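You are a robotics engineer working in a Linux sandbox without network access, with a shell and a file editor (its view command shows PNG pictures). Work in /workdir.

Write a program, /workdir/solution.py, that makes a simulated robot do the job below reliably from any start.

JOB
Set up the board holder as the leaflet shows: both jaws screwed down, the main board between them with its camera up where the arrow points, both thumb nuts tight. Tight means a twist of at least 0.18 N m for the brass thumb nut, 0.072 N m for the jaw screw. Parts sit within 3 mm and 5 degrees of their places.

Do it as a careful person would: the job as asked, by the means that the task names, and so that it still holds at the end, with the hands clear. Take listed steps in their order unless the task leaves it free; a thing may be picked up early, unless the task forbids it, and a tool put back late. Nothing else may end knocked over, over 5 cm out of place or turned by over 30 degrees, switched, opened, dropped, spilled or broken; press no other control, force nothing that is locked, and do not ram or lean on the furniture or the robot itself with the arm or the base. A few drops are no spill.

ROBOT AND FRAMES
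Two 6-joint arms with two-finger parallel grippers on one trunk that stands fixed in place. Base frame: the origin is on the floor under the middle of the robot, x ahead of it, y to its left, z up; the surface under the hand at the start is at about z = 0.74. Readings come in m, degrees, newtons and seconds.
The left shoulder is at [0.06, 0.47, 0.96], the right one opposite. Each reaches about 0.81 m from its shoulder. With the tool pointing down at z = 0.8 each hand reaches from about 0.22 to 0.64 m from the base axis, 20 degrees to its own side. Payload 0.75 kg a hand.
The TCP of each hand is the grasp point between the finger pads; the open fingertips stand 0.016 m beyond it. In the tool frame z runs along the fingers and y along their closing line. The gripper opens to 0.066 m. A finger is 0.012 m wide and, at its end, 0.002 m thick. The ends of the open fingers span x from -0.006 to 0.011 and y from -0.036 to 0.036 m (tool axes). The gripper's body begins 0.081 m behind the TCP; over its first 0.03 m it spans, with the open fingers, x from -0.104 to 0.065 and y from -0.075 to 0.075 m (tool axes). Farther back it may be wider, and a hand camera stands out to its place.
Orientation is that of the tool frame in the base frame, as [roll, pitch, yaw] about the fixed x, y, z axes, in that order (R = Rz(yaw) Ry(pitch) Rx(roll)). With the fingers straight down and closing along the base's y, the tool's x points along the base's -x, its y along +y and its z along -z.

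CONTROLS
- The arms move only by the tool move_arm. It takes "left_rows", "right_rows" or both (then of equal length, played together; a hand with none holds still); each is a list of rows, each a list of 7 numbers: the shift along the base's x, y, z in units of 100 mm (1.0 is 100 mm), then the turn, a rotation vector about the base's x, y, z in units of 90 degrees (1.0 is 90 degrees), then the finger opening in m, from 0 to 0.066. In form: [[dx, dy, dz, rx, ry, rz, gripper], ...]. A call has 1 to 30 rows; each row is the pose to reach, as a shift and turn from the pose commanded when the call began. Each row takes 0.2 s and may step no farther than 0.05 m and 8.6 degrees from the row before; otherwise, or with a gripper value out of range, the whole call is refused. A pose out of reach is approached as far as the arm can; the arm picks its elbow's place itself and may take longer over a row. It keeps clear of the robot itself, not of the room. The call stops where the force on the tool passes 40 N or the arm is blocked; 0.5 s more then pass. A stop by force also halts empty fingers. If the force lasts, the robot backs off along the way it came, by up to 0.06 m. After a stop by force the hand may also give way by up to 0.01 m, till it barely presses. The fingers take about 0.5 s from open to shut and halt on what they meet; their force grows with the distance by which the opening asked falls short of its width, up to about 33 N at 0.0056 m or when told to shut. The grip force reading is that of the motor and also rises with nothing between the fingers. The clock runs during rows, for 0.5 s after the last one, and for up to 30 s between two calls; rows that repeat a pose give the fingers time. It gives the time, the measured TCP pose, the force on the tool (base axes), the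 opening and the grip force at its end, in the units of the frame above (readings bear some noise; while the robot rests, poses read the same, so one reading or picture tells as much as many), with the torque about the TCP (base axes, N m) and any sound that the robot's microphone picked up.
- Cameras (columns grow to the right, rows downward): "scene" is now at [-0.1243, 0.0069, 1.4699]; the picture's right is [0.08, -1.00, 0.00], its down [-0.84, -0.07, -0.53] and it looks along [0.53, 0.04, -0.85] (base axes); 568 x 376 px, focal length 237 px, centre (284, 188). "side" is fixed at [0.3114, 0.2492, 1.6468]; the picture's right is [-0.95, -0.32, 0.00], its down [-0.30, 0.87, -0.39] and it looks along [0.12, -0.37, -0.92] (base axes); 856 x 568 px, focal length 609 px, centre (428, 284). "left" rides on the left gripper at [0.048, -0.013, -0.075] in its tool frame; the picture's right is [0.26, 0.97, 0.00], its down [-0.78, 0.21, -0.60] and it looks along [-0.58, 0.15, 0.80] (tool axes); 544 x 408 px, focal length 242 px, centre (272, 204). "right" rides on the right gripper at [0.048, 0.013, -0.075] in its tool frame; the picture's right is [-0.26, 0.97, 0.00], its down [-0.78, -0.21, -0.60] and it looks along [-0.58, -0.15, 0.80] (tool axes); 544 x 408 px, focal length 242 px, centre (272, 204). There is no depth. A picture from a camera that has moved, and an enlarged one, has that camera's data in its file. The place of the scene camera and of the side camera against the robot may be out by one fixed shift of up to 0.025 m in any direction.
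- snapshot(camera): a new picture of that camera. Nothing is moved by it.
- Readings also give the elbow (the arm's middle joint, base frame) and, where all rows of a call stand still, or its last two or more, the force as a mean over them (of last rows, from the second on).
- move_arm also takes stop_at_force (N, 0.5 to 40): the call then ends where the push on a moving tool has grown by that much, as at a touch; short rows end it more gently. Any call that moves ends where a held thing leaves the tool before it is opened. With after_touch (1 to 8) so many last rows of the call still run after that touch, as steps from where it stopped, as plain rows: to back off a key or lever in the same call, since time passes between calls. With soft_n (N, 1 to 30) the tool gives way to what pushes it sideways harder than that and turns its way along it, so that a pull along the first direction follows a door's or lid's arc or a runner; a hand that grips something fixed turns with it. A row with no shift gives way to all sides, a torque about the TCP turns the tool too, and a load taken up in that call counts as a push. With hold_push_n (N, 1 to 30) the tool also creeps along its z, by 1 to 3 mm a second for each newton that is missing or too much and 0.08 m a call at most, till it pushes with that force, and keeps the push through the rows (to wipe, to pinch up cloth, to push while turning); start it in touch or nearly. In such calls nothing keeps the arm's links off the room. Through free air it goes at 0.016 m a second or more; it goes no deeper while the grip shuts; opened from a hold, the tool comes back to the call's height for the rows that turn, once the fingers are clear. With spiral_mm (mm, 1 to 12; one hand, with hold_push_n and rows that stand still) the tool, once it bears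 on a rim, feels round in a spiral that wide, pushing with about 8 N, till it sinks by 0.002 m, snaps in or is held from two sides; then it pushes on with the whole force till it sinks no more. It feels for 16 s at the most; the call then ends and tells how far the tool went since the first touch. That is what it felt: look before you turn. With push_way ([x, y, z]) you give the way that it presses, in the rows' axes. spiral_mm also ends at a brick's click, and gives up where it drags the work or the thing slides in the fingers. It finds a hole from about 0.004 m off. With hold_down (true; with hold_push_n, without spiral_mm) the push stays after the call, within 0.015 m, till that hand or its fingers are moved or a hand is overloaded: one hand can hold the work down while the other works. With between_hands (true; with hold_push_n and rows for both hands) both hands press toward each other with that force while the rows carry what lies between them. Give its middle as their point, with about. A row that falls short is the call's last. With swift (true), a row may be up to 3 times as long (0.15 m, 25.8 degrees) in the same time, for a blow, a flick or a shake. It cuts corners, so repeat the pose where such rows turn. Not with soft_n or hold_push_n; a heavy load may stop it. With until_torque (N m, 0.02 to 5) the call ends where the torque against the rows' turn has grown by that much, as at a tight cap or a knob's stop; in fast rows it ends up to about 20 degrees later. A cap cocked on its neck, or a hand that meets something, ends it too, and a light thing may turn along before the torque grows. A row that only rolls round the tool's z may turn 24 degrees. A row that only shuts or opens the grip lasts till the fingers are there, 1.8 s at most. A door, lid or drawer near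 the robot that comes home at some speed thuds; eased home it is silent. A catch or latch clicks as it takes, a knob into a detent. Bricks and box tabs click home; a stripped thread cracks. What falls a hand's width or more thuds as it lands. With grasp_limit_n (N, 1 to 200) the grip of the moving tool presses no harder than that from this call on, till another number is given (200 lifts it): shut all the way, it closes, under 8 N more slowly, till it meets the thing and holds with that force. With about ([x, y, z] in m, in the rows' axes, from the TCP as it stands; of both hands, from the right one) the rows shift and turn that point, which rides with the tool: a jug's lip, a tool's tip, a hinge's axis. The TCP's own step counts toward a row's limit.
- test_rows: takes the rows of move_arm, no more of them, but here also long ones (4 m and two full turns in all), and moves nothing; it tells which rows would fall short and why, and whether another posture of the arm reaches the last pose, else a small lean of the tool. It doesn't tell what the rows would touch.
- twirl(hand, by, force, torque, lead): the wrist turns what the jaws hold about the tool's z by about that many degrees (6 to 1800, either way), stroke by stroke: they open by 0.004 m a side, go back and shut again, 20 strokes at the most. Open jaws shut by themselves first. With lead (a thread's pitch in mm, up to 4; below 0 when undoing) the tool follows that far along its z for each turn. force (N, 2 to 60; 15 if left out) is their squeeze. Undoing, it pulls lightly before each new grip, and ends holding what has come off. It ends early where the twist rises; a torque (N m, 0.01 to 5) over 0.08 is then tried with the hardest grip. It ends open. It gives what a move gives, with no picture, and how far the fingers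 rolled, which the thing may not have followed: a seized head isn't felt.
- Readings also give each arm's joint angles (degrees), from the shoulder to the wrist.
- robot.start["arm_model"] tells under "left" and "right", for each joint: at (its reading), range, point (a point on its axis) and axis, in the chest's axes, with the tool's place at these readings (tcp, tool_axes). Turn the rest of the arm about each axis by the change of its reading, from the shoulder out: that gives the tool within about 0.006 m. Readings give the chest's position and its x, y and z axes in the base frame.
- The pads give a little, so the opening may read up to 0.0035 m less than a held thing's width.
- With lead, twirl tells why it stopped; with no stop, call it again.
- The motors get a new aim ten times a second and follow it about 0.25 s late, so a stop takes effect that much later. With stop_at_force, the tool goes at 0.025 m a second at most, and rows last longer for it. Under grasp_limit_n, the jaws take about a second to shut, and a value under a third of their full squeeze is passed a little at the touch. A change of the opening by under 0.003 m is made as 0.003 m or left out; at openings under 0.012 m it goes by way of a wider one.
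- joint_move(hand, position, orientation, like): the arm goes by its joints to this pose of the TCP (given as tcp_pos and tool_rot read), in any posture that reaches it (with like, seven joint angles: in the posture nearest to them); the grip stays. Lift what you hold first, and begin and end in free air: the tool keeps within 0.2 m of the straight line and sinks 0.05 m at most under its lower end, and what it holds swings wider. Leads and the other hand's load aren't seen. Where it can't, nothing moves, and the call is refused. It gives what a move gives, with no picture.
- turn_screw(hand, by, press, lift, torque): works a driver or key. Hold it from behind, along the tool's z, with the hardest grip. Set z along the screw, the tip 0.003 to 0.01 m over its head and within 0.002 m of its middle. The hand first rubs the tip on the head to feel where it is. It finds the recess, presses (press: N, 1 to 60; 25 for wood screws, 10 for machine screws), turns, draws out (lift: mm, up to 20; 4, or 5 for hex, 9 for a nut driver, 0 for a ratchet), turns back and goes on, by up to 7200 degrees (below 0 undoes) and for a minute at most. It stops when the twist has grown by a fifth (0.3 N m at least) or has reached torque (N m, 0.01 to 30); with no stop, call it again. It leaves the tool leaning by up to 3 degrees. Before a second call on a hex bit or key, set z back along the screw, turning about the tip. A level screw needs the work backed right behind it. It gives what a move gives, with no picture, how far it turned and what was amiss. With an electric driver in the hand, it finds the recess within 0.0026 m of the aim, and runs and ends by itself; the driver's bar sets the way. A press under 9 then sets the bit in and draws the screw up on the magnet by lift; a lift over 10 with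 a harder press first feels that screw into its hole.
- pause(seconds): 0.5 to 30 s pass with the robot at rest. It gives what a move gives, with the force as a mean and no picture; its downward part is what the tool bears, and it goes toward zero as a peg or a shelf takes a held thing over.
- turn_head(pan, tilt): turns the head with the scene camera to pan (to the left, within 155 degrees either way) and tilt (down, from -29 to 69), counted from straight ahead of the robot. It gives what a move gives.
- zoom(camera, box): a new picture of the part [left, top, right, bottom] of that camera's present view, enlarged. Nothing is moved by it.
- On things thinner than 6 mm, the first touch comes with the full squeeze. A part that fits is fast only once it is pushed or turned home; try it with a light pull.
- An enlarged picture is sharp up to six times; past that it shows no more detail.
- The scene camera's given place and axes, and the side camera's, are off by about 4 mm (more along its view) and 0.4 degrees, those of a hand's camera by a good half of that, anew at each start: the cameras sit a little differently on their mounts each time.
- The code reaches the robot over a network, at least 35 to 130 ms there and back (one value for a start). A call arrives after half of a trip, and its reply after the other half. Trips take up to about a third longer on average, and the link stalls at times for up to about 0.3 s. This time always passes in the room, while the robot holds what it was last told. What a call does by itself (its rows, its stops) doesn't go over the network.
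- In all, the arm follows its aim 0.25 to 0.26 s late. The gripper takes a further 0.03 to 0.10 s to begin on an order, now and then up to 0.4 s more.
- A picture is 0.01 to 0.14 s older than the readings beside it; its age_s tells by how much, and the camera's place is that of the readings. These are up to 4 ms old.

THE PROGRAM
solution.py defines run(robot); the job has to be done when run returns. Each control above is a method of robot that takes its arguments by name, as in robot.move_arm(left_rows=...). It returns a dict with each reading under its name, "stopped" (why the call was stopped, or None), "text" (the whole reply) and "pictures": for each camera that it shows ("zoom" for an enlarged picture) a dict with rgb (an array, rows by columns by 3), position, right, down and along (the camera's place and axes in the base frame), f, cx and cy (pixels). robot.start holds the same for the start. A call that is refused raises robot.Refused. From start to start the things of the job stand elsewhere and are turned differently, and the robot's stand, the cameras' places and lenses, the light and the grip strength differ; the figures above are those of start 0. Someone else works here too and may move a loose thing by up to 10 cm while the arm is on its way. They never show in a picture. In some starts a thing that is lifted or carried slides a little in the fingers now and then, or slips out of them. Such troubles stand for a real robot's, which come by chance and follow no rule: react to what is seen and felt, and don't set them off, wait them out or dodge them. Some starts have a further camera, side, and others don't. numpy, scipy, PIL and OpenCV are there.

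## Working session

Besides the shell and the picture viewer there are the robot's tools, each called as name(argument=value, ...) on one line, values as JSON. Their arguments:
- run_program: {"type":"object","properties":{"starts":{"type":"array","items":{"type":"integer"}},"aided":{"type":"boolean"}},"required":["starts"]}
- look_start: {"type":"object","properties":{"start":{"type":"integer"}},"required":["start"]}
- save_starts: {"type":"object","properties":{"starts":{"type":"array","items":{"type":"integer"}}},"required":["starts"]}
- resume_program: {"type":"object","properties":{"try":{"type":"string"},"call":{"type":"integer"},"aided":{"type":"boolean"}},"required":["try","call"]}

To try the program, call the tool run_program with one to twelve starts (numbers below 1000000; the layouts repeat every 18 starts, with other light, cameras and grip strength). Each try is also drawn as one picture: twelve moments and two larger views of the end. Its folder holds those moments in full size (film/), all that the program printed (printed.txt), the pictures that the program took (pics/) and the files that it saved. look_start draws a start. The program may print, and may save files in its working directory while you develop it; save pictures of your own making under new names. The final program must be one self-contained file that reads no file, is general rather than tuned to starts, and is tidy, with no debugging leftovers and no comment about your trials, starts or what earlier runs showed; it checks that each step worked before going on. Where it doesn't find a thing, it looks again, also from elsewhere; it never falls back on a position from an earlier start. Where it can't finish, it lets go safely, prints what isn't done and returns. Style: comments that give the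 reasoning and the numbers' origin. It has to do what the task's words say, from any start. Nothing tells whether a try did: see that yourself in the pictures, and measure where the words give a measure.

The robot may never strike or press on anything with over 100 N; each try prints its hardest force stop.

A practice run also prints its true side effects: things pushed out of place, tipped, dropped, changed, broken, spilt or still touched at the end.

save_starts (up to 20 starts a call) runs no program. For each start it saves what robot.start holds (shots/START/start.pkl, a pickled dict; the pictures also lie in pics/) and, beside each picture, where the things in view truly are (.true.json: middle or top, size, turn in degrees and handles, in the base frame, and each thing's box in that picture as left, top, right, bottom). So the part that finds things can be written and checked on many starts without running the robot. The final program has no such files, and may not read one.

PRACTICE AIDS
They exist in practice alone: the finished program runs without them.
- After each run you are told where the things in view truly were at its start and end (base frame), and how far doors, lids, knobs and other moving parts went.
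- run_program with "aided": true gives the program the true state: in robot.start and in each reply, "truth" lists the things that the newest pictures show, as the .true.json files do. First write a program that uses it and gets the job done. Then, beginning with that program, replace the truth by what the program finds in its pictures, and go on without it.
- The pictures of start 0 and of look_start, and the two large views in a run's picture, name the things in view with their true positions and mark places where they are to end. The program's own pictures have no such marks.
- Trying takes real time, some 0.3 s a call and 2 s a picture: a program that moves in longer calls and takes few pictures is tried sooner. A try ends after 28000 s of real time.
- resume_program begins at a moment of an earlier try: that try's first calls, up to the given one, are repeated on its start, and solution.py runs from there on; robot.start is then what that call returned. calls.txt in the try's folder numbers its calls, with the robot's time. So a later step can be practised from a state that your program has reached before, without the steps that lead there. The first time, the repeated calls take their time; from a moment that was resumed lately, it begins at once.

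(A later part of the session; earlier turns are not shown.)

```bash
cd /workdir && cat src/g_plan.py
```

```text
# ----------------------------------------------------------------------------------------------
# Planning: which arm takes a part how, so that both ends of its way are in reach and clear
# ----------------------------------------------------------------------------------------------

CARRY = 60.0   # parts travel this high: just over the studs, so that one that slips out falls little
TRUNK = 176.0, 805.0   # test_rows: the robot keeps its grippers ahead of this x, less so above this z
HEADINGS = rad(np.arange(-180, 180, 15))
LEANS = rad([0, 10, 20, 28, 35, 41, 47, -15, -28, -36, -43])


def pinch_pose(x, y, low, high, heading, lean):
    """The tool pose with the fingers' lowest corner at the height low, and with the middle of what
    they cover from there up to high at x, y."""
    R = posture(0, lean)
    root, tip = finger_corners(1, 0, -10), finger_corners(1, 0, TIP[2])
    path = np.array([root[0], tip[0], tip[1], root[1]]) @ R.T
    edge = np.vstack([np.linspace(a, b, 50) for a, b in zip(path, path[1:])])
    bottom = edge[:, 2].min()
    covered = edge[edge[:, 2] < bottom + 0.7 * (high - low), 0]
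    return flat(x, y, low, heading) @ frame(R, (-(covered.min() + covered.max()) / 2, 0, -bottom))


class Grasp:
    """The tool's pose on a part, the part's width there, the opening to come in with, and a cost."""

    def __init__(self, pose, width, opening, cost=0.0):
        self.pose, self.width, self.opening, self.cost = pose, width, opening, cost


@functools.lru_cache(None)
def grasps(shape):
    quarters = [(k * np.pi / 2, k % 2) for k in range(4)]
    if shape is JAW:
        # By its upper half, to stay over the rails. Reach is gained by taking it off its middle.
        ways = [(0, 0)] + [(lean, back) for lean in [*LEANS[1:], *rad([51, 55])] for back in (0, 10, 18, 24)]
        return [Grasp(flat(0, 0, 0, heading) @ pinch_pose(-back * np.sign(lean), 0, 6, JAW_HIGH, 0, lean),
                      60 - 2 * odd, OPEN, (back / 20) ** 4 + back / 40 - 0.3 * odd)
                for heading, odd in quarters for lean, back in ways]
    if shape is BOARD:   # by its camera block, since the sheet is too thin to pinch off the mat
        return [Grasp(pinch_pose(30, 0, 1, 4.2, heading, lean), 16, 26 - 2 * odd, 0.8 * odd + (lean / 0.6) ** 2)
                for heading, odd in quarters for lean in LEANS]
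    if shape is NUT:
        return [Grasp(pinch_pose(0, 0, 5, NUT_HIGH, 0, lean), 2 * NUT_R, 40) for lean in LEANS]
    if shape is DRIVER:
        # The first hold is the one to work with: 40 degrees off its axis is the least that keeps the gripper
        # off the mat, and the camera still sees the tip. The rest only carry it; rolled, they clear the trunk.
        ways = [Grasp(frame(posture(0, rad(40)), UP * 65) @ shift(*UP * 12 - TIP), 34.5, 50)]
        for lean, roll in [(lean, 0) for lean in (-20, 0, 20, 38)] + [(lean, roll) for lean in (0, 25) for roll in (-30, -20, 20, 30)]:
            for heading in (0, np.pi):
                pose = frame(exp([rad(roll), 0, 0]) @ posture(heading, rad(lean)), (-3, 0, TABLE + 16.5))
                ways.append(Grasp(inv(laid(0, 0, 0)) @ pose @ shift(*UP * (10 - abs(roll) / 5) - TIP), 35, 45, abs(roll) / 15))
        return ways
    ways = [Grasp(frame(posture(0, lean), UP * (SHANK + 1.5)) @ shift(*UP * 4 - TIP), 2 * HEAD_R, 19) for lean in LEANS]
    # One that lies has to be taken at a slant, from behind its head, if it is to be set upright. The
    # other holds, by the head or by the shank, only serve to lay it down where that can be done.
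    down = lying(0, 0, 0)
    for along, radius, leans in ((SHANK + 1.5, HEAD_R, (0, 20, 34, 38, 42, 46)), (7, SHANK_R, (-15, 0, 15))):
        for heading, lean in [(np.pi, lean) for lean in leans] + [(0, lean) for lean in leans if lean < 30]:
            pose = pinch_pose(carry(down, UP * along)[0], 0, TABLE + 0.2, TABLE + 2 * radius, heading, rad(lean))
            ways.append(Grasp(inv(down) @ pose, 2 * radius, 2 * radius + 10, 1.0 * (lean < 30)))
    return ways


def aliases(shape, pose):
    """The poses that a round part might as well be said to have."""
    if shape not in (NUT, SCREW, DRIVER):
        return [pose]
    if tilt_of(pose) < 0.5:
        return [flat(*pose[:3, 3], heading) for heading in HEADINGS]
    axis = pose[:3, 2]
    level = unit(np.cross(UP, axis))
    return [frame(np.c_[np.cross(k * level, axis), k * level, axis], pose[:3, 3]) for k in (1, -1)]


class Seat:
    """Where a part is to go. Its point meets the mouth of the seat so far (entry) over its final
    pose. The mouth belongs to the guide; a seat on the mat has none. A screw may be let go well inside
    its hole: it slides down the rest (slack) by itself."""

    def __init__(self, shape, pose, guide=None, entry=0.0, point=(0, 0, 0), cost=0.0):
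        self.pose, self.guide, self.entry, self.point, self.cost = pose, guide, entry, np.array(point, float), cost
        self.slack = 6.0 if shape is SCREW and guide else 0.0
        self.poses = aliases(shape, lifted(pose, self.slack))


class Planner(Surveyor):
    mishaps = ()   # the arm and the pose of each failed try at the present step

    def room(self, T, opening, but=None):
        """How near the fingers, and how near the rest of the gripper, come to anything."""
        solids = gripper(round(opening))
        fingers, body = solids[0:3:2], solids[1:4:2] + solids[4:]
        tips, floor = lowest(fingers, T), TABLE
        if but in self.loose and norm((but.pose - T)[:2, 3]) < 90:   # where it seems sunk into the mat, so is the mat
            floor = np.clip(lowest(but.shape.solids, but.pose), TABLE - 4, TABLE)
        near, far = 6.0 if tips > floor - 0.5 else 0.0, min(20.0, lowest(body, T) - floor)
        for thing in self.things:
            if thing is not but and far > 0:
                beside = [s for s in thing.shape.solids if carry(thing.pose, s.points)[:, 2].max() > tips + 0.5]
                near = clearance(fingers, T, beside, thing.pose, near)
                far = clearance(body, T, thing.shape.solids, thing.pose, far)
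        return near, far

    def effort(self, arm, T, opening, thing, quick=False):
        """What it costs to work at T: strain, lean, a grazing view of the fingertips, a posture
        that has failed here before, and little room."""
        q = arm.outline(T)
        cost = arm.strain(q)
        if cost < np.inf:
            sight = deg(np.arcsin(unit(carry(T, arm.eye[:3, 3]) - carry(T, TIP))[2]))
            cost += 0.2 * arm.strain(arm.outline(lifted(T, CARRY))) + (1 + T[2, 2]) * 4 + short(sight, 40, 16)
            if thing.shape is SCREW and carry(T, TIP)[2] > TABLE + 12:
                # Seen from straight above, its head hides its tip; seen side on, its swing doesn't show.
                cost += short(90 - sight, 22, 6) + short(sight, 20, 3)
            cost += sum(2.5 for failed, F in self.mishaps if failed is arm and norm((F - T)[:2, 3]) < 60
                        and np.trace(F[:3, :3].T @ T[:3, :3]) > 1 + 2 * np.cos(rad(25)))
        if cost < np.inf and T[0, 3] < TRUNK[0] + 230:   # the robot goes by its own readings here
            x, _, z = carry(arm.chain(q)[0], np.vstack([solid.points for solid in gripper(round(opening))])).T
            ahead = (x - TRUNK[0] + np.maximum(z - TRUNK[1], 0) / 2).min()
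            cost += np.inf if ahead < 0 else short(ahead, 34, 10)
        if cost < np.inf and not quick:
            near, far = self.room(T, opening, thing)
            near = 6.0 if thing.shape is BOARD else near   # these fingers stay within its outline
            cost += np.inf if near < 0.7 or far < 3 else short(near, 5, 2) + short(far, 16, 5)
        return cost

    def cheapest(self, arm, grasp, thing, poses, extras=0.0, quick=False):
        """The least cost of having a part at one of these poses in this grasp, and which pose that is."""
        extras, best = np.broadcast_to(extras, len(poses)), (np.inf, 0)
        rough = extras + [self.effort(arm, pose @ grasp.pose, grasp.opening, thing, True) for pose in poses]
        for k in np.argsort(rough):
            if rough[k] >= best[0]:
                break
            cost = rough[k] if quick else extras[k] + self.effort(arm, poses[k] @ grasp.pose, grasp.opening, thing)
            best = min(best, (cost, k))
        return best

    def options(self, thing, poses, among=None, quick=False):
        """That for each arm and grasp that can have the part there."""
        ways = {key: self.cheapest(*key, thing, poses, quick=quick)
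                for key in among or [(arm, grasp) for arm in self.arms for grasp in grasps(thing.shape)]}
        return {key: way for key, way in ways.items() if way[0] < np.inf}

    @staticmethod
    def pair(take, put):
        """The cheapest way from one table of options to another: cost, arm, grasp and alias."""
        return min([(take[key][0] + put[key][0] + key[1].cost, *key, take[key][1]) for key in take if key in put],
                   key=lambda way: way[0], default=(np.inf, None, None, 0))

    def way_in(self, arm, seat, among=None):
        """The best way to seat the part as it sits in the fingers: its cost, the seat's pose that it
        goes by, and the part's. That may tilt a little, since the part can swing between the pads
        and rights itself once it is let go; on the mat a screw may even be left to topple."""
        thing, ways = arm.held, []
        step = rad((2.0, 4.0, 7.0, 30.0)[2 * (seat.guide is None) + (thing.shape is SCREW)])
        for pose in among or seat.poses:
            for k in np.arange(-3, 3.1, 0.25 if thing.shape is DRIVER else 1):
                tilted = swung(pose, (pose @ inv(arm.hold))[:3, 1] * k * step, carry(pose, seat.point))
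                rise = 0.0 if seat.guide else TABLE - lowest(thing.shape.solids, tilted)
                ways.append((2.0 * k * k, pose, lifted(tilted, rise)))
        extras, poses, tilted = zip(*ways)
        cost, k = self.cheapest(arm, Grasp(inv(arm.hold), arm.width, arm.opening), thing, tilted, extras)
        return cost, poses[k], lifted(tilted[k], -seat.slack)

    def spots(self, thing):
        """Places on the mat with room for a part, those first that lie between the arms."""
        radius, found = thing.shape.solids[0].radius, []
        mat = cv2.erode(self.chart.mat, disc(max(radius + 5, 30)))
        solids = [(s, inv(other.pose)) for other in self.things if other is not thing for s in other.shape.solids]
        for xy in corners(np.arange(250, 620, 10), np.arange(-260, 261, 10), (TABLE + 2,)):
            free = min(s.distance(carry(back, xy)) for s, back in solids) - radius
            if mat[Chart.cells(xy[:2])] and free > 0:
                found.append((norm(xy[:2] - (400, 0)) - 8 * min(free, 30), xy[:2]))
        spots = []
        for _, xy in sorted(found, key=lambda entry: entry[0]):
            if all(norm(xy - other) > 42 for other in spots):
                spots.append(xy)
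        return spots[:18]

    def halts(self, thing):
        """Seats at which a part may be put down to be taken anew, by the other hand if need be."""
        shape, seats = thing.shape, []
        for x, y in self.spots(thing):
            for yaw in (0,) if shape is NUT else HEADINGS[::2]:
                pose = {SCREW: lying, DRIVER: laid}[shape](x, y, yaw) if shape in (SCREW, DRIVER) else flat(x, y, TABLE, yaw)
                free = min(clearance(shape.solids[:3 if shape is DRIVER else 1], pose, other.shape.solids, other.pose, 25)
                           for other in self.things if other is not thing)
                seats += [Seat(shape, pose, cost=3 + 2 * (shape is SCREW) + short(free, 25, 12))] * bool(free > 8)
        for jaw in self.fitted if shape is SCREW else ():
            if jaw.shape is JAW and not self.screw_in(jaw, thing):
                seats.append(self.hole(jaw, 3))
        return seats

    def screw_in(self, jaw, but=None):
        mouth = carry(jaw.pose, (HOLE_X - JAW_X, 0, JAW_HIGH))
        return any(thing.shape is SCREW and thing is not but and norm(thing.middle - mouth) < 12 for thing in self.things)

    def hole(self, jaw, cost=0.0):
        """A screw slides down its hole till its tip is 0.8 into the plate."""
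        x = np.sign((inv(self.holder.pose) @ jaw.pose)[0, 3]) * HOLE_X
        return Seat(SCREW, self.holder.pose @ shift(x, 0, PLATE - 0.8), jaw, JAW_HIGH + 0.8, cost=cost)

    def plan(self, things, seat):
        """The part to take and the first leg of its way to the seat: arm, grasp, alias and seat."""
        ways = []
        for thing in things:
            work = grasps(thing.shape)[0]   # only the driver is ever in hand already, and then in this hold
            take = ({(arm, work): (0.0, 0) for arm in self.arms if arm.held}
                    or self.options(thing, aliases(thing.shape, thing.pose)))
            put = ({(arm, work): self.stance(arm, thing, inv(work.pose), seat) for arm in self.arms}
                   if thing.shape is DRIVER and seat.guide else self.options(thing, seat.poses))
            cost, *leg = self.pair(take, put)
            ways.append((cost, thing, *leg, seat, take, put))
        for _, thing, *_, take, put in list(ways) if min(way[0] for way in ways) > 7 else ():
            def through(halt, quick):
                there = self.options(thing, halt.poses, {**take, **put}, quick)
                cost, *leg = self.pair(take, there)
                return cost + halt.cost + min(self.pair(there, put)[0], 60), thing, *leg, halt   # 60: by a further halt
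            halts = sorted(self.halts(thing), key=lambda halt: through(halt, True)[0])
            for count, halt in enumerate(halts):   # the quick costs are the least that the full ones can be
                if count > 40 or through(halt, True)[0] >= min(way[0] for way in ways):
                    break
                ways.append(through(halt, False))
        best = min(ways, key=lambda way: way[0])
        if best[0] == np.inf:
            self.doubts += [thing.middle for thing in things] * 2
            raise Trouble("no hand can take it there")
        self.note("plan", best[0], best[2].side, best[3].width, best[5] is seat)
        return best[1:6]

    def arcs(self, arm, thing, pose, opening, step, lengths):
        """The cost, length and first and last heading of each clockwise arc, so many steps long, through
        which the arm can take the hand; pose gives the hand's pose for a heading."""
        headings = rad(np.arange(360, 0, -step))
        poses = [pose(heading) for heading in headings]
        costs = np.array([self.effort(arm, T, opening, thing) for T in poses] * 2)
        rolls = np.array([arm.outline(T)[5] if cost < np.inf else 0 for T, cost in zip(poses, costs)] * 2)
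        for first, heading in enumerate(headings):
            for length in lengths:
                run = slice(first, first + length + 1)
                if costs[run].max() < np.inf and np.abs(np.diff(rolls[run])).max() < 1:
                    yield (costs[run].mean() + costs[run].max()) / 2, length, heading, heading - rad(length * step)

    def sweep(self, thing, low, high, opening):
        """The arm, lean and falling headings for turning a part: half a turn if the arm allows it.
        A leaning hand has to swing round the part, which makes for shorter strokes."""
        ways = [(cost + 30 / length, arm, lean, *ends) for arm in self.arms for lean in LEANS
                for cost, length, *ends in self.arcs(arm, thing, functools.partial(
                    pinch_pose, *thing.pose[:2, 3], low, high, lean=lean), opening, 10, range(3, 19))]
        if not ways:
            raise Trouble("no hand can turn it")
        best = min(ways, key=lambda way: way[0])
        self.note("sweep", best[0], best[1].side, deg(best[2:]))
        return best[1:]

    def stance(self, arm, driver, hold, seat):
        """The cost of working the driver in this hold, its pose at heading 0, and the first and last
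        heading. Its blades fit once in a quarter turn, so a stroke has to be longer than that. To
        that end it may tilt a little toward the shoulder, for reach, or away, to keep the wrist bent."""
        tip, ways = seat.pose[:3, 3], [(np.inf, None, 0.0, 0.0)]
        for tilt in (0, -4, 4, -7, 7, 10):
            axis = frame(exp(unit(np.cross(tip - arm.shoulder, UP)) * rad(tilt)), tip)
            ways += [(cost + (tilt / 4) ** 2 + (24 - length) ** 2 / 3, axis, *ends) for cost, length, *ends in self.arcs(
                arm, driver, lambda heading: axis @ flat(0, 0, 0, heading) @ inv(hold), 36, 5, range(20, 25))]
        return min(ways, key=lambda way: way[0])

    def route(self, arm, T):
        """Joint angles from here to T, with the shoulder raised on the way as far as is needed."""
        def room(q):
            hand = arm.truly(q)[0]
            loads = [(gripper(round(arm.grip if arm.held is None else arm.width)), hand)]
            loads += [(arm.held.shape.solids, hand @ arm.hold)] if arm.held else []
            return min([lowest(solids, pose) - TABLE for solids, pose in loads]
                       + [clearance(solids, pose, thing.shape.solids, thing.pose)
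                          for solids, pose in loads for thing in self.things if thing is not arm.held])

        start, end = arm.q, arm.joints(T)
        need = min(13.0, room(start) - 3, room(end) - 3)
        along = np.linspace(0, 1, int(np.max(deg(np.abs(end - start)) / (4, 4, 4, 7, 7, 7))) + 3)[1:]
        along = (along + (1 - np.cos(np.pi * along)) / 2) / 2   # gently off and gently to rest
        for lift in rad([0, 4, 8, 14, 22, 32]):
            path = start + np.outer(along, end - start)
            path[:, 1] -= lift * np.sin(np.pi * along) ** 2 / np.maximum(np.sin(np.pi * along), 1e-9) ** 1.3
            if all(room(q) >= need for q in path):
                return list(path)
        raise Trouble("the %s arm finds no free way" % arm.side)

    def note(self, *words, **more):
        pass
```

```bash
cd /workdir && cat src/d_arm.py src/e_bench.py
```

```text
# ----------------------------------------------------------------------------------------------
# An arm: where its hand truly is, and how to get it somewhere in spite of the joints' friction
# ----------------------------------------------------------------------------------------------

JOINTS = [0, 1, 3, 4, 5, 6]   # of the seven readings, the third belongs to no joint
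OPEN = 66.0
WRIST = np.array([0.0, 0.0, -200.0])   # where the wrist's axes meet, in the tool frame
STRAIGHTEST = 12.0                     # degrees of bend that the elbow always keeps
STIFFNESS = np.array([150, 265, 230, 37, 37, 10])   # N m a radian, roughly, as the joints give way


def short(value, enough, scale):
    """A cost that grows with the square of what a value lacks."""
    return (max(0.0, enough - value) / scale) ** 2


def posture(heading, lean):
    """Tool axes for fingers that lean from straight down toward the heading and close across it."""
    return exp(UP * heading) @ exp([0, -lean, 0]) @ np.diag([-1.0, 1.0, -1.0])


def between(A, B, mm=30.0, degrees=7.0):
    """Poses along the straight way from A to B, without A."""
    d = gap(B, A)
    n = int(np.ceil(max(norm(d[:3]) / mm, deg(norm(d[3:])) / degrees, 1e-6)))
    return [nudge(A, d * (k + 1) / n) for k in range(n)]


class Arm:
    """The readings come from the motors and miss the true hand by some mm and degrees. A Kalman
    filter learns that from each picture of the holder. Its state: six joint offsets, the shoulder's
    mounting, the hand's mounting, and a remainder that holds only near the present posture."""

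    PRIOR = np.r_[rad([2.0] * 6), 15, 15, 3, rad([0.7, 0.7, 1.5]), [2.0] * 3, rad([0.4] * 3),
                  0.5, 0.5, 0.8, rad([0.15] * 3)]

    def __init__(self, bench, side):
        self.bench, self.side, self.sign, start = bench, side, 1 if side == "left" else -1, bench.robot.start
        model, chest = start["arm_model"][side], np.array(start["chest position"])
        self.zero = rad(np.array(model["at"])[JOINTS])
        self.limits = rad(np.array(model["range"])[JOINTS])
        self.points = (np.array(model["point"])[JOINTS] + chest) * 1000
        self.axes = unit(np.array(model["axis"])[JOINTS])
        self.end = frame(Rotation.from_matrix(np.array(model["tool_axes"]).T).as_matrix(),
                         (np.array(model["tcp"]) + chest) * 1000)
        self.shoulder = self.points[1]
        self.upper, self.fore = norm(self.points[2] - self.shoulder), norm(carry(self.end, WRIST) - self.points[2])
        self.crank = np.arccos(unit(self.points[2] - self.shoulder)[2]) - self.zero[1]   # of the upper arm
        self.x, self.P = np.zeros(24), np.diag(self.PRIOR ** 2)
        self.grip, self.opening, self.held, self.q, self.parked, self.calibrated = OPEN, OPEN, None, None, False, False
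        self.read(start)
        self.goal, self.lag = self.q, np.zeros(6)   # the angles last asked for; the aim's lead on them
        self.commanded = posture(yaw_of(self.told) + np.pi, 0)   # the hands begin straight down
        self.lens = View(start["pictures"][side])
        self.eye = inv(self.told) @ self.lens.told   # the camera in the tool frame

    def chain(self, q):
        T, axes, points = np.eye(4), [], []
        for axis, point, angle in zip(self.axes, self.points, q - self.zero):
            axes.append(T[:3, :3] @ axis)
            points.append(T[:3, :3] @ point + T[:3, 3])
            R = exp(axis * angle)
            T = T @ frame(R, point - R @ point)
        T = T @ self.end
        return T, np.c_[np.cross(axes, T[:3, 3] - points), axes].T

    def truly(self, q):
        T, J = self.chain(q + self.x[:6])
        return nudge(self.mount @ T @ self.hand, self.x[18:]), J

    def outline(self, T):
        """The joint angles for T in closed form, elbow up and wrist bent down; None if too far."""
        T = inv(self.mount) @ nudge(T, -self.x[18:]) @ inv(self.hand)
        x, y, z = carry(T, WRIST) - self.shoulder
        cosine = (x * x + y * y + z * z - self.upper ** 2 - self.fore ** 2) / (2 * self.upper * self.fore)
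        if abs(cosine) > np.cos(rad(STRAIGHTEST)):
            return None
        waist, bend = np.arctan2(y, x), np.arccos(cosine)
        rise = np.arctan2(np.hypot(x, y), z) - np.arctan2(self.fore * np.sin(bend), self.upper + self.fore * cosine)
        M = (exp(UP * waist) @ exp([0, rise + bend, 0])).T @ T[:3, :3]
        way = self.axes[0, 2]
        return np.array([way * waist, rise - self.crank, bend + self.crank, way * np.arctan2(M[1, 2], M[0, 2]),
                         np.arccos(np.clip(M[2, 2], -1, 1)), way * np.arctan2(M[2, 1], -M[2, 0])]) - self.x[:6]

    def strain(self, q):
        """What a posture costs: nothing well inside the arm's range, endless beyond it."""
        if q is None:
            return np.inf
        spare = deg(np.minimum(q - self.limits[:, 0], self.limits[:, 1] - q))
        bend, forearm, pitch = deg([q[2] + self.x[2] - self.crank, q[3], q[4]])
        if spare[1] < 0.8 or spare[3:].min() < 6 or pitch < 18 or abs(forearm) > 115:
            return np.inf
        return (short(spare[1], 7, 5) + short(spare[1], 3.8, 0.9) + short(spare[3:].min(), 20, 12)
                + short(bend, 36, 14) + short(pitch, 40, 16) + 0.5 * (forearm / 90) ** 2)

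    @staticmethod
    def solve(forward, T, q):
        for _ in range(12):
            F, J = forward(q)
            miss = gap(T, F)
            if norm(miss[:3]) < 0.02 and norm(miss[3:]) < 1e-4:
                break
            step = np.linalg.lstsq(J, miss, rcond=1e-6)[0]
            q = q + step * min(1, 0.2 / np.abs(step).max())
        return q

    def joints(self, T):
        """The joint angles that truly put the hand at T; at the end of the reach it leans a little."""
        tip = carry(T, TIP)
        axis = unit(np.cross(T[:3, 2], tip - self.shoulder))
        for lean in rad(np.arange(0, 8, 0.1)):
            leaning = swung(T, axis * lean, tip)
            q = self.outline(leaning)
            if q is not None and (np.abs(np.clip(q, *self.limits.T) - q) < 0.02).all():
                return self.solve(self.truly, leaning, q)
        raise Trouble("a pose is out of the %s arm's reach" % self.side)

    def read(self, reply):
        side = self.side
        self.width, self.squeeze = reply[side + "_gripper_width"] * 1000, reply[side + "_grasp_force"]
        self.twist = reply[side + "_wrist_torque"][2]
        self.force, self.torque = np.array(reply[side + "_ft_force"]), np.array(reply[side + "_wrist_torque"])   #dbg
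        told = frame(Rotation.from_euler("xyz", reply[side + "_tool_rot"], degrees=True).as_matrix(),
                     np.array(reply[side + "_tcp_pos"]) * 1000)
        # The pose is read more finely than the angles are, so the angles are taken from it.
        q = self.solve(self.chain, told, rad(np.array(reply[side + "_joint angles"])[JOINTS]))
        if self.q is not None:
            keep = np.exp(-deg(norm(q - self.q)) / 40)
            self.x[18:] *= keep
            self.P[18:] *= keep
            self.P[:, 18:] *= keep
            self.P[18:, 18:] += np.diag(self.PRIOR[18:] ** 2) * (1 - keep ** 2)
        self.told, self.q = told, q
        self.update()

    def update(self):
        self.mount = nudge(shift(*self.shoulder), self.x[6:12]) @ shift(*-self.shoulder)
        self.hand = nudge(np.eye(4), self.x[12:18])
        self.pose = self.truly(self.q)[0]
        if self.held:
            self.held.pose = self.pose @ self.hold

    def sensitivity(self, point):
        """How the state moves and turns the hand, told about a point."""
        T, J = self.truly(self.q)
        H = np.hstack([J, about(self.shoulder, T[:3, 3]), np.kron(np.eye(2), T[:3, :3]), np.eye(6)])
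        return about(T[:3, 3], point) @ H

    def learn(self, seen, place):
        """Takes in the fit of a thing whose place is known."""
        x0 = self.x.copy()
        for _ in range(2):
            camera = self.pose @ self.eye
            turn = np.kron(np.eye(2), camera[:3, :3])
            noise = turn @ np.linalg.inv(seen.info + spread(30, 0.5)) @ turn.T
            H = self.sensitivity(place[:3, 3])
            gain = self.P @ H.T @ np.linalg.inv(H @ self.P @ H.T + noise)
            self.x = x0 + gain @ (gap(place, camera @ seen.pose) + H @ (self.x - x0))
            self.update()
        self.P = self.P - gain @ H @ self.P

    def play(self, q):
        """Friction holds a joint still while its aim moves within this half width, as measured by
        small steps to and fro. The shoulder's grows with the load, that is with the reach."""
        reach = norm((carry(self.chain(q)[0], WRIST) - self.shoulder)[:2])
        return rad([0.17, 0.00195 * reach, 0.4, 0.05, 0.15, 0.13])

    def send(self, aims, grips, **options):
        """Sends the motors' aims as rows, filled in so that none steps too far. Rows count from
        the commanded pose, which the hand sags from; that sag is kept, turning with the waist."""
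        aim, steps = self.goal + self.lag, []
        start = last = frame(self.commanded, self.chain(aim)[0][:3, 3])
        sag, waist = log(self.commanded @ self.chain(aim)[0][:3, :3].T), aim[0]

        def command(q):
            return nudge(self.chain(q)[0], np.r_[0, 0, 0, exp(self.axes[0] * (q[0] - waist)) @ sag])

        for to, grip in zip(aims, np.broadcast_to(self.grip if grips is None else grips, len(aims))):
            d = gap(command(to), last)
            n = int(max(norm(d[:3]) / 45, deg(norm(d[3:])) / 8)) + 1
            steps += [(command(aim + (to - aim) * (k + 1) / n), grip) for k in range(n)]
            aim, last = to, steps[-1][0]
        for k in range(0, len(steps), 30):
            rows = [[*(gap(T, start) / np.repeat([100, np.pi / 2], 3)), grip / 1000] for T, grip in steps[k:k + 30]]
            start, self.grip = steps[k:k + 30][-1]
            reply = self.bench.call("move_arm", **{self.side + "_rows": np.array(rows).tolist()}, **options)
            self.commanded = (self.told if reply["stopped"] else start)[:3, :3]
            if reply["stopped"]:
                break
        return reply

    def drive(self, angles, grips=None, pressing=False, **options):
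        """One call through these joint angles. A joint that turns back has its aim taken across its
        play. In free air the move starts from where the arm is; when pressing, from where it was
        last sent, since what it falls short by is then the push."""
        if not pressing:
            self.goal = self.q
        q, lag, aims = self.goal, self.lag, []
        for to in angles:
            moves = ((to - q) * lag > 0) | (np.abs(to - q) > rad([0.03, 0.08, 0.1, 0.1, 0.1, 0.1]))
            lag = np.where(moves, np.sign(to - q) * self.play(to), lag)
            if not aims and abs(lag[1] - self.lag[1]) > rad(0.3):   # the shoulder would set off late
                aims.append(q + np.r_[self.lag[0], lag[1], self.lag[2:]])
            q = np.where(moves, to, q)
            aims.append(q + lag)
        reply = self.send(aims, grips, **options)
        self.goal, self.lag = (self.q, 0 * lag) if reply["stopped"] else (q, lag)
        return reply

    def pinch(self, grip, **options):
        """Only the fingers move; such a row lasts till they are there."""
        return self.send([self.goal + self.lag], grip, **options)

    def ease(self):
        """Takes the push away, so that the hand doesn't spring when it lets go."""
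        self.send([self.q], None)
        self.goal, self.lag = self.q, 0 * self.lag

    def follow(self, poses, grips=None, pressing=False, **options):
        return self.drive([self.joints(T) for T in poses], grips, pressing, **options)

    def go(self, *stations, grip=None, pressing=False, **options):
        poses = [self.truly(self.goal)[0] if pressing else self.pose]
        for T in stations:
            poses += between(poses[-1], T)
        return self.follow(poses[1:], grip, pressing, **options)

    def levers(self, point):
        """How each joint moves a point of the tool; and how far it goes aside with each mm that the
        shoulder alone lifts it."""
        T, J = self.truly(self.q)
        J = (about(T[:3, 3], carry(T, point)) @ J)[:3]
        return J, J[:2, 1] / J[2, 1]

    def lead(self, q, point, force):
        """How far the aims must lie beyond these angles for a point of the tool to press with this force."""
        T, J = self.truly(q)
        return force @ (about(T[:3, 3], carry(T, point)) @ J)[:3] / 1000 / STIFFNESS

    def step(self, point, up, aside=(0, 0)):
        """Shifts the aim of a point of the tool, whether or not it has followed so far: up by the
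        shoulder alone, aside by the wrist alone. In a straight step the wrist would swing out
        wherever the shoulder sticks or something is in the way."""
        J, slant = self.levers(point)
        W = J[:2, 3:5] - np.outer(slant, J[2, 3:5])
        wrist = np.linalg.solve(W.T @ W + 900 * np.eye(2), W.T @ aside)
        return self.drive([self.goal + np.r_[0, up / J[2, 1], 0, wrist, 0]], pressing=True)
# ----------------------------------------------------------------------------------------------
# The bench: what lies where, and looking at it
# ----------------------------------------------------------------------------------------------

AGREE = 0.68   # share of a shape's edges that must show; a right fit has 0.75 to 1, a wrong one 0.5


class Thing:
    def __init__(self, shape, pose, base=None):
        self.shape, self.pose, self.base = shape, pose, base   # base: the thing that it stands in

    @property
    def middle(self):
        return carry(self.pose, self.shape.solids[0].middle)


def reaches(view, mm, distance):
    """Shrinking searches, in pixels, that begin with so many mm at this distance."""
    first = max(4.0, mm * view.f / distance)
    return np.geomspace(first, 2, int(np.log2(first)) + 2).round()


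def zoom_box(lens, P, size):
    """The box of a picture that holds so many mm round P (camera axes); None for all of it."""
    scale = np.clip(lens.size[1] / lens.f * P[2] / size, 1, 6)
    half = lens.size / scale / 2
    middle = np.clip(lens.pixel(P), half, lens.size - half)
    return np.r_[middle - half, middle + half].round().astype(int).tolist() if scale > 1.15 else None


class Bench:
    def __init__(self, robot):
        self.robot, self.holder = robot, None
        self.fitted, self.loose, self.clutter = [], [], []   # on the holder; to be fetched; in the way
        self.arms = [Arm(self, side) for side in ("left", "right")]
        self.head, self.head_shift = None, np.eye(4)

    @property
    def things(self):
        return [self.holder] * bool(self.holder) + self.fitted + self.loose + self.clutter

    def mounted(self, thing):
        return thing.base in [self.holder, *self.fitted]

    def call(self, control, **arguments):
        try:
            reply = getattr(self.robot, control)(**arguments)
        except self.robot.Refused as refusal:
            raise Trouble("a call was refused: %s" % refusal) from None
        for arm in self.arms if "left_tcp_pos" in reply else ():
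            arm.read(reply)
        return reply

    def shoot(self, camera, box):
        if box is None:
            return View(self.call("snapshot", camera=camera)["pictures"][camera])
        return View(self.call("zoom", camera=camera, box=box)["pictures"]["zoom"])

    def picture(self, arm, point=None, size=0.0):
        """What a hand's camera sees (or without arm, the head's), enlarged round the point."""
        if arm is None:
            P = carry(inv(self.head_shift @ self.head.told), point)
            view = self.shoot("scene", zoom_box(self.head, P, size))
            view.told = self.head_shift @ view.told
            return view
        view = self.shoot(arm.side, None if point is None else
                          zoom_box(arm.lens, carry(inv(arm.pose @ arm.eye), point), size))
        view.arm = arm
        view.blockers = [(solid, inv(arm.eye), 0.5) for solid in gripper(round(arm.width))[:4]]
        return view

    def hiders(self, view, but):
        back = inv(view.camera)
        return [(solid, back @ thing.pose, 1.2) for thing in [self.holder, *self.fitted, *self.loose]
                if thing and thing is not but for solid in thing.shape.solids]

    def register(self, view, span=0):
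        """Fits the holder in a hand's picture and teaches the arm by it. Tells whether it fitted."""
        arm, place = view.arm, self.holder.pose
        guess, hiders = inv(view.camera) @ place, self.hiders(view, self.holder)
        H = np.kron(np.eye(2), view.camera[:3, :3].T) @ arm.sensitivity(place[:3, 3])
        prior = guess, np.linalg.inv(4 * H @ arm.P @ H.T)
        if span:
            seen = seek(view, HOLDER, guess, span, prior, hiders)
        else:
            seen = fit(view, HOLDER, guess, reaches(view, 3.0, 110), prior, hiders)
        good = seen.share > AGREE and seen.count > (50 if span else 25)
        if good:
            arm.learn(seen, place)
        return good

    def match(self, view, thing, mm, turn, wide=0.0, axes=None, pose=None):
        """Fits a thing that lies within about so many mm and radians, along and about these axes,
        of where it is thought to be; with wide, it is first sought that many mm around."""
        back, pose = inv(view.camera), thing.pose if pose is None else pose
        guess, hiders = back @ pose, self.hiders(view, thing)
        axes = back @ (shift(*pose[:3, 3]) if axes is None else axes)
        lever = about(guess[:3, 3], axes[:3, 3])
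        prior, distance = (guess, lever.T @ spread(mm, turn, axes[:3, :3]) @ lever), max(guess[2, 3], 60)
        if wide:
            seen = seek(view, thing.shape, guess, min(120, wide * view.f / distance), prior, hiders)
        else:
            seen = fit(view, thing.shape, guess, reaches(view, 1.5 * np.max(mm), distance), prior, hiders)
        seen.view, seen.place, seen.good = view, view.camera @ seen.pose, seen.share > AGREE and seen.count > 20
        return seen

    def relocate(self, thing, pose):
        """Moves a thing, and with it what stands in it."""
        for other in self.loose:
            if other.base is thing:
                other.pose = pose @ inv(thing.pose) @ other.pose
        thing.pose = pose

    def recognise(self, view, thing, guesses, mm, turn, axes=None):
        """The best fit from several guesses at a thing's pose."""
        return max((self.match(view, thing, mm, turn, axes=axes, pose=guess) for guess in guesses), key=Fit.worth)
```

```bash
cd /workdir && cat src/a_geom.py src/c_parts.py; cat dev.py; cat tools/ed.py
```

```text
import functools

import cv2
import numpy as np
from scipy.spatial import ConvexHull
from scipy.spatial.transform import Rotation

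# ----------------------------------------------------------------------------------------------
# Geometry. Lengths are in mm throughout, angles in radians unless a name says degrees.
# ----------------------------------------------------------------------------------------------

UP = np.array([0.0, 0.0, 1.0])
rad, deg, norm = np.radians, np.degrees, np.linalg.norm


class Trouble(Exception):
    """A step went wrong."""


def unit(v):
    return np.asarray(v, float) / (norm(v, axis=-1, keepdims=True) + 1e-12)


def exp(w):
    return cv2.Rodrigues(np.asarray(w, float))[0]


def log(R):
    return Rotation.from_matrix(R).as_rotvec()


def frame(R=np.eye(3), p=(0, 0, 0)):
    T = np.eye(4)
    T[:3, :3], T[:3, 3] = R, p
    return T


def shift(x=0.0, y=0.0, z=0.0):
    return frame(p=(x, y, z))


def flat(x, y, z, yaw):
    return frame(exp(UP * yaw), (x, y, z))


def lifted(T, mm):
    return shift(z=mm) @ T


def inv(T):
    return frame(T[:3, :3].T, -T[:3, :3].T @ T[:3, 3])


def carry(T, P):
    return np.asarray(P, float) @ T[:3, :3].T + T[:3, 3]


def yaw_of(T):
    return np.arctan2(T[1, 0], T[0, 0])


def tilt_of(T):
    return np.arccos(np.clip(T[2, 2], -1, 1))


def wrap(a, period=2 * np.pi):
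    return (a + period / 2) % period - period / 2


def nudge(T, d):
    """T shifted by d[:3] and turned about its own origin by d[3:], both in the outer axes."""
    return frame(exp(d[3:]) @ T[:3, :3], T[:3, 3] + d[:3])


def swung(T, turn, point):
    """T turned by a rotation vector about a point, both in the outer axes."""
    return frame(exp(turn), point) @ shift(*-np.asarray(point)) @ T


def gap(A, B):
    """The nudge that takes B to A."""
    return np.r_[A[:3, 3] - B[:3, 3], log(A[:3, :3] @ B[:3, :3].T)]


def about(a, b):
    """Turns a small nudge told about the point a into the same one told about b."""
    M = np.eye(6)
    M[:3, 3:] = np.cross(np.eye(3), b - a).T
    return M


def ring(x, y, z, r, n=12):
    a = np.arange(n) * 2 * np.pi / n
    return np.c_[x + r * np.cos(a), y + r * np.sin(a), np.full(n, float(z))]


def corners(xs, ys, zs):
    return np.array([[x, y, z] for x in xs for y in ys for z in zs], float)


class Solid:
    """A convex body, for telling what it hides and how near something comes to it."""

    def __init__(self, points):
        self.points = np.asarray(points, float)
        self.planes = np.unique(ConvexHull(self.points).equations.round(5), axis=0)
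        self.middle = self.points.mean(0)
        self.radius = norm(self.points - self.middle, axis=1).max()

    def cloud(self):
        """Points along its edges, 5 mm apart at most."""
        pairs = {tuple(sorted(face[[i, i - 1]])) for face in ConvexHull(self.points).simplices for i in range(3)}
        return np.vstack([np.linspace(*self.points[[a, b]], int(norm(self.points[a] - self.points[b]) / 5) + 2)
                          for a, b in pairs])

    def hides(self, eye, P, grow):
        a = self.planes[:, :3] @ eye + self.planes[:, 3] - grow
        b = P @ self.planes[:, :3].T + self.planes[:, 3] - grow
        t = a / np.where(np.abs(a - b) < 1e-9, 1e-9, a - b)
        enter = np.where((a > 0) & (b <= 0), t, 0).max(1)
        leave = np.where((a <= 0) & (b > 0), t, 1).min(1)
        return (enter < leave) & ~((a > 0) & (b > 0)).any(1)

    def distance(self, P):
        return (P @ self.planes[:, :3].T + self.planes[:, 3]).max(-1)


def lowest(solids, T):
    return min(carry(T, solid.points)[:, 2].min() for solid in solids)


def clearance(solids, A, others, B, enough=15.0):
    """The least distance between two sets of solids at the poses A and B, up to enough."""
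    M, least = inv(B) @ A, enough
    for a in solids:
        middle = carry(M, a.middle)
        for b in others:
            if norm(middle - b.middle) - b.radius - a.radius < least and b.distance(middle) - a.radius < least:
                least = min(least, b.distance(carry(M, a.cloud)).min(), a.distance(carry(inv(M), b.cloud)).min())
    return least
# ----------------------------------------------------------------------------------------------
# The parts and the gripper, measured in close-ups. Each part stands on its own z = 0.
# ----------------------------------------------------------------------------------------------

TABLE = 740.0                  # height of the bench, from the task
PLATE, JAW_HIGH = 13.8, 12.0   # top of the holder's plate; thickness of a jaw
STUD_X, STUD_TOP, HOLE_X = 60.0, 41.0, 88.0
JAW_X = 69.0                   # a seated jaw's middle; its holes lie 9 inward and 19 outward of that
DECK = PLATE + JAW_HIGH        # what the board, the nuts and the screws' heads come to lie on
BRACKET = 4.0                  # height of the jaws' brackets
NUT_R, NUT_HIGH, NUT_START = 14.0, 13.0, 33.0   # it slides down its stud that far before it bites
SHANK, HEAD, SHANK_R, HEAD_R = 18.0, 4.0, 2.5, 4.5
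BLOCK_HIGH, BLOCK_X, BLOCK_SEAT = 16.0, 18.0, 4.4   # the screws' tips stand that high in their block
REST_HIGH = 11.0               # a white block that the board may lie on or lean against
TIP = np.array([2.5, 0.0, 16.0])   # midway between the fingertips, in the tool frame


def holder_shape():
    """The bolted base, with x along its arrow."""
    s = Shape("holder")
    s.solids.append(Solid(corners((-104, 104), (-45, 45), (0, PLATE))))
    for k in (1, -1):
        side, end = np.array([0, k, 0]), np.array([k, 0, 0])
        # The plate's far edge counts only from over 33 degrees up; lower, the rail hides it.
        for y, z, *edge in ((44.9, PLATE, side, DARK, unit(UP + 0.65 * side), side),
                            (44.9, 0, side - UP, DARK, side), (36.65, 17.8, side, LIGHT),
                            (32.4, 17.8, -side, LIGHT, UP, -side)):
            s.line((-97, k * y, z), (97, k * y, z), *edge, n=50)
        for y0, y1 in ((-45, -14), (14, 45)):
            s.line((k * 103.9, y0, PLATE), (k * 103.9, y1, PLATE), end, DARK, UP, end)
            s.line((k * 103.9, y0, 0), (k * 103.9, y1, 0), end - UP, DARK, end)
        s.solids.append(Solid(corners((-100, 100), (k * 32, k * 36.6), (PLATE, 17.8))))
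        s.circle(k * HOLE_X, 0, PLATE, 2.72, DARK)
        s.post(k * STUD_X, 0, 3, PLATE + 2, STUD_TOP - 2, LIGHT, 8)
        s.circle(k * STUD_X, 0, STUD_TOP, 2, ANY, 10)
        s.box(sorted((k * 103, k * 126)), (-12, 12), (0, 3), DARK, crease=None, foot=False, inset=2)
        s.circle(k * 116, 0, 6.4, 4.55, LIGHT)
    s.patch([(-13.6, -4.6), (0, -4.6), (0, -11), (13.85, 0), (0, 11), (0, 4.6), (-13.6, 4.6)], 14.1, WARM)
    s.patch([(82, -44.5), (98.7, -40.9), (82, -37.3)], 14.1, WARM)
    return s


def jaw_shape():
    """A jaw, with x from its brackets toward its screw hole."""
    s = Shape("jaw", 1.5)
    s.box((-29, 29), (-30, 30), (0, JAW_HIGH), BLUE)
    s.circle(STUD_X - JAW_X, 0, JAW_HIGH, 3.5, DARK, 20)
    s.circle(HOLE_X - JAW_X, 0, JAW_HIGH, 2.9, DARK, 20)
    for k in (1, -1):
        s.solids.append(Solid(corners((-26.5, -15), (k * 15.5, k * 27), (JAW_HIGH, JAW_HIGH + BRACKET))))
    return s


def board_shape():
    """The main board, with x toward its camera: the sheet, two shields, camera, chip and socket."""
    s = Shape("board", 1.5)
    s.box((-50, 50), (-22, 22), (0, 1), GREEN, crease=None, inset=3)
    for xs, ys, top, kind in (((-30, -8), (-16, 16), 2.4, BARE), ((-4, 14), (-1, 17), 2.4, BARE),
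                              ((22, 38), (-8, 8), 4.2, DARK), ((-3, 9), (-17, -6), 1.8, DARK),
                              ((-41, -35), (-12, 12), 1.5, DARK)):
        s.box(xs, ys, (1, top), kind, crease=None, foot=kind == DARK)
    return s


def nut_shape():
    s = Shape("thumb nut", rough=0.5)
    # The knurl's ribs reach the full radius; the rims average 0.42 less.
    s.rim(NUT_HIGH, NUT_R - 0.42, 1, WARM, ANY, 56)
    s.rim(0, NUT_R - 0.42, -1, WARM, None, 56)
    s.post(0, 0, NUT_R - 0.1, 0, NUT_HIGH, WARM, 6)
    s.circle(0, 0, NUT_HIGH, 3.28, ANY, 12)
    return s


def screw_shape():
    """A screw, standing on its tip. Bright steel mirrors its surroundings, so any edge counts."""
    s = Shape("screw", rough=0.15)
    s.post(0, 0, SHANK_R, 0.5, SHANK, ANY, 16)
    s.post(0, 0, HEAD_R, SHANK, SHANK + HEAD - 1, ANY, 3)
    s.rim(SHANK, HEAD_R, -1, ANY, None, 20)
    s.circle(0, 0, SHANK + HEAD - 1, HEAD_R, ANY, 20)   # the foot of the chamfer
    s.circle(0, 0, SHANK + HEAD, 3.65, ANY, 20)         # the flat top, round the recess
    s.circle(0, 0, SHANK + HEAD, 2.87, ANY, 20)
    s.rim(0.3, SHANK_R - 0.2, -1, ANY, None, 12)
    return s


def block_shape():
    s = Shape("block", 1.5)
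    s.box((-35, 35), (-14, 14), (0, BLOCK_HIGH), LIGHT, foot=False)
    return s


def driver_shape():
    """The stubby driver, standing on its tip: a black point, and a black handle with a red collar and
    cap, whose section is a rounded square. The bright shaft between them shows no edges."""
    s, circle = Shape("driver", rough=0.45), ring(0, 0, 0, 1, 48)
    square = circle / norm(circle, 2.7, 1, True) * (0.96, 1, 0)
    point = [0, 1.5, 4, 15.5], [0.9, 2.05, 2.95, 2.95]   # heights and half widths
    handle = ([42.9, 44, 46.3, 48.5, 52, 56.4, 60.4, 64.4, 74.4, 85.4, 88.4, 91.4, 93.9, 95.4],
              [9, 12.8, 13.9, 13.3, 12.6, 13.3, 15.1, 16.3, 17, 17.1, 16.7, 14.1, 10, 2.7])
    for section, profile, joints, kinds in ((square, handle, (54.8, 87), (WARM, DARK, WARM)),
                                            (circle[::2], point, (15.5,), (DARK,))):
        zs = np.unique([*joints, *np.arange(profile[0][0], profile[0][-1] + 0.1, 1.5)])
        P = np.interp(zs, *profile)[:, None, None] * section + zs[:, None, None] * UP
        out = s.skin(P, np.array(kinds)[np.searchsorted(joints, zs)])
        for k, way in zip(np.searchsorted(zs, joints), (UP, -UP)):   # where one colour meets the next
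            s.add(P[k], np.cross(UP, out[k]), way, kinds[0], out[k])
    for section, profile, rings in ((square[::4], handle, (56, 66, 87, 93.5)), (square[::6], handle, (44, 56)),
                                    (circle[::8], point, (1.5, 44))):
        s.solids.append(Solid(np.vstack([np.interp(z, *profile) * section + UP * z for z in rings])))
    s.radius = 55.0   # so that close-ups take in the point
    return s


def finger_corners(k, opening, z):
    """Section of a finger at z, down to 26 behind its tip. The pads toe in by 5.8 degrees."""
    t = (TIP[2] - z) / 26
    xs, ys = (-2.5 - 9.45 * t, 7.5 + 4.65 * t), opening / 2 + np.array([-0.2 + 2.65 * t, 1.5 + 12.55 * t])
    return np.array([[xs[i], k * ys[j], z] for i, j in ((0, 0), (1, 0), (1, 1), (0, 1))])


def fingers_shape(opening):
    s = Shape()
    for k in (1, -1):
        tip, root = finger_corners(k, opening, TIP[2]), finger_corners(k, opening, -10)
        faces = unit(np.cross(np.roll(tip, -1, 0) - tip, root - tip))
        faces *= np.sign(((tip - np.r_[tip, root].mean(0)) * faces).sum(1))[:, None]
        for i in range(4):
            a, b = faces[i], faces[i - 1]
            s.line(tip[i], root[i], a + b, DARK, a, b, n=24)
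            s.line(tip[i], root[i], a + b, DARK, b, a, n=24)
            s.line(tip[i], tip[(i + 1) % 4], UP + a, DARK, a, UP, n=3 if i % 2 else 10)
        s.solids.append(Solid(np.r_[tip, root]))
    return s


@functools.lru_cache(None)
def gripper(opening):
    """Fingers with their roots, rail, motor and the two camera housings, in the tool frame."""
    solids = []
    for k in (1, -1):
        ys = k * (opening / 2 + np.array([4.5, 26.5]))
        solids.append(Solid(np.r_[finger_corners(k, opening, TIP[2]), finger_corners(k, opening, -28)]))
        solids.append(Solid(np.r_[finger_corners(k, opening, -26), corners((-28, 24), ys, (-36, -50)),
                                  corners((-20, 20), ys, (-72,))]))
    return solids + [Solid(corners(*box)) for box in (
        ((-24, 24), (-75, 75), (-98, -72)), ((-32, 32), (-30, 30), (-200, -98)),
        ((45, 65), (-24, 24), (-90, -68)), ((-104, -50), (-24, 24), (-125, -81)))]


HOLDER, JAW, BOARD, NUT, SCREW, BLOCK, DRIVER = (make() for make in (
    holder_shape, jaw_shape, board_shape, nut_shape, screw_shape, block_shape, driver_shape))
"""loads the source parts for offline work"""
import glob,pickle,sys,os,time,json
for _f in sorted(glob.glob('/workdir/src/[a-y]_*.py')): exec(compile(open(_f).read(),_f,'exec'))
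from PIL import Image
np.set_printoptions(precision=2,suppress=True,linewidth=200)
def draw(view,items,sc=1,crop=None,text=''):
    im=cv2.resize(np.clip(view.rgb,0,255).astype(np.uint8),None,fx=sc,fy=sc,interpolation=cv2.INTER_CUBIC)
    for it in items:
        shape,pose=it[:2];others=it[2] if len(it)>2 else ()
        gr=max(1,shape.rough*view.f/norm(pose[:3,3]));fd=find_edges(view,shape,pose,round(2*gr),others)
        if fd is None: continue
        off=misfit(view,pose,fd)[0]
        for u,o in zip(view.pixel(carry(pose,fd[0][:,:3])),off):
            cv2.circle(im,tuple(((u*sc-.5)*16).astype(int)),14,(0,255,0) if abs(o)<gr else (255,0,0),-1,cv2.LINE_AA,4)
    if crop is not None: im=im[int(crop[1]*sc):int(crop[3]*sc),int(crop[0]*sc):int(crop[2]*sc)].copy()
    cv2.putText(im,text,(4,14),0,.5,(255,0,255),1)
    return im
def sheet(ims,cols,out='/tmp/a.png'):
    h=max(i.shape[0] for i in ims);w=max(i.shape[1] for i in ims)
    M=np.zeros((h*((len(ims)+cols-1)//cols),w*cols,3),np.uint8)
    for k,i in enumerate(ims): M[k//cols*h:k//cols*h+i.shape[0],k%cols*w:k%cols*w+i.shape[1]]=i
    Image.fromarray(M).save(out)
def loadpic(path):
    p=json.load(open(path[:-4]+'.json'));p={k:np.array(v) if isinstance(v,list) else v for k,v in p.items()}
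    p['rgb']=np.array(Image.open(path).convert('RGB'));return p
def rectify(view,pose,xs,ys,z,res):
    X,Y=np.meshgrid(np.arange(xs[0],xs[1],1/res),np.arange(ys[1],ys[0],-1/res))
    return np.clip(view.colour(view.pixel(carry(pose,np.stack([X,Y,X*0+z],-1)))),0,255).astype(np.uint8)
LAY={0:(486,-28),1:(387,-78),2:(387,-78),9:(387,-78),3:(536,25),5:(536,25),17:(536,25),4:(537,-127),6:(436,22),7:(536,-78),14:(536,-78),8:(437,-78),10:(437,-28),11:(586,-78),15:(586,-78),12:(486,-77),13:(536,-28),16:(486,73)}
def P6(T): return np.r_[T[:3,3],deg(yaw_of(T)),deg(tilt_of(T))].round(1)
def G6(A,B): return (gap(A,B)*[1,1,1,57.3,57.3,57.3]).round(2)
def tip_at(p,heading,lean):
    R=posture(heading,lean);return frame(R,np.asarray(p)-R@TIP)
def txt(r): return [l for l in r['text'].split('\n') if not l.startswith(('left','right','clock','chest','head'))]
def HL(T):
    y=T[:3,1];h=np.arctan2(-y[0],y[1]);return '(h%d l%d)'%(deg(h),deg(np.arctan2(T[:3,2]@[np.cos(h),np.sin(h),0],-T[2,2])))
def dump(path,obj,robot):
    names={id(v):k for k,v in globals().items() if isinstance(v,(Shape,type)) and getattr(v,'__module__','')==Shape.__module__}
    names[id(robot)]='robot'
    class P(pickle.Pickler):
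        def persistent_id(s,o): return ('view',0,o.f,o.c,o.told,o.size) if isinstance(o,View) else names.get(id(o))
    with open(path,'wb') as f: P(f).dump(obj)
def undump(path,robot=None):
    class U(pickle.Unpickler):
        def persistent_load(s,n):
            if isinstance(n,tuple):
                v=View.__new__(View);v.f,v.c,v.told,v.size=n[2:];v.arm=None;v.blockers=[];v.rgb=None;return v
            return robot if n=='robot' else globals()[n]
    return U(open(path,'rb')).load()
def edit(p,*pairs):
    p='/workdir/src/'+p;s=open(p).read()
    for a,b in pairs:
        assert s.count(a)==1,(p,a,s.count(a))
        s=s.replace(a,b)
    open(p,'w').write(s)
def swap(p,a,b,new):
    p='/workdir/src/'+p;s=open(p).read();i=s.index(a);j=s.index(b,i) if b else len(s)
    open(p,'w').write(s[:i]+new+s[j:])
```

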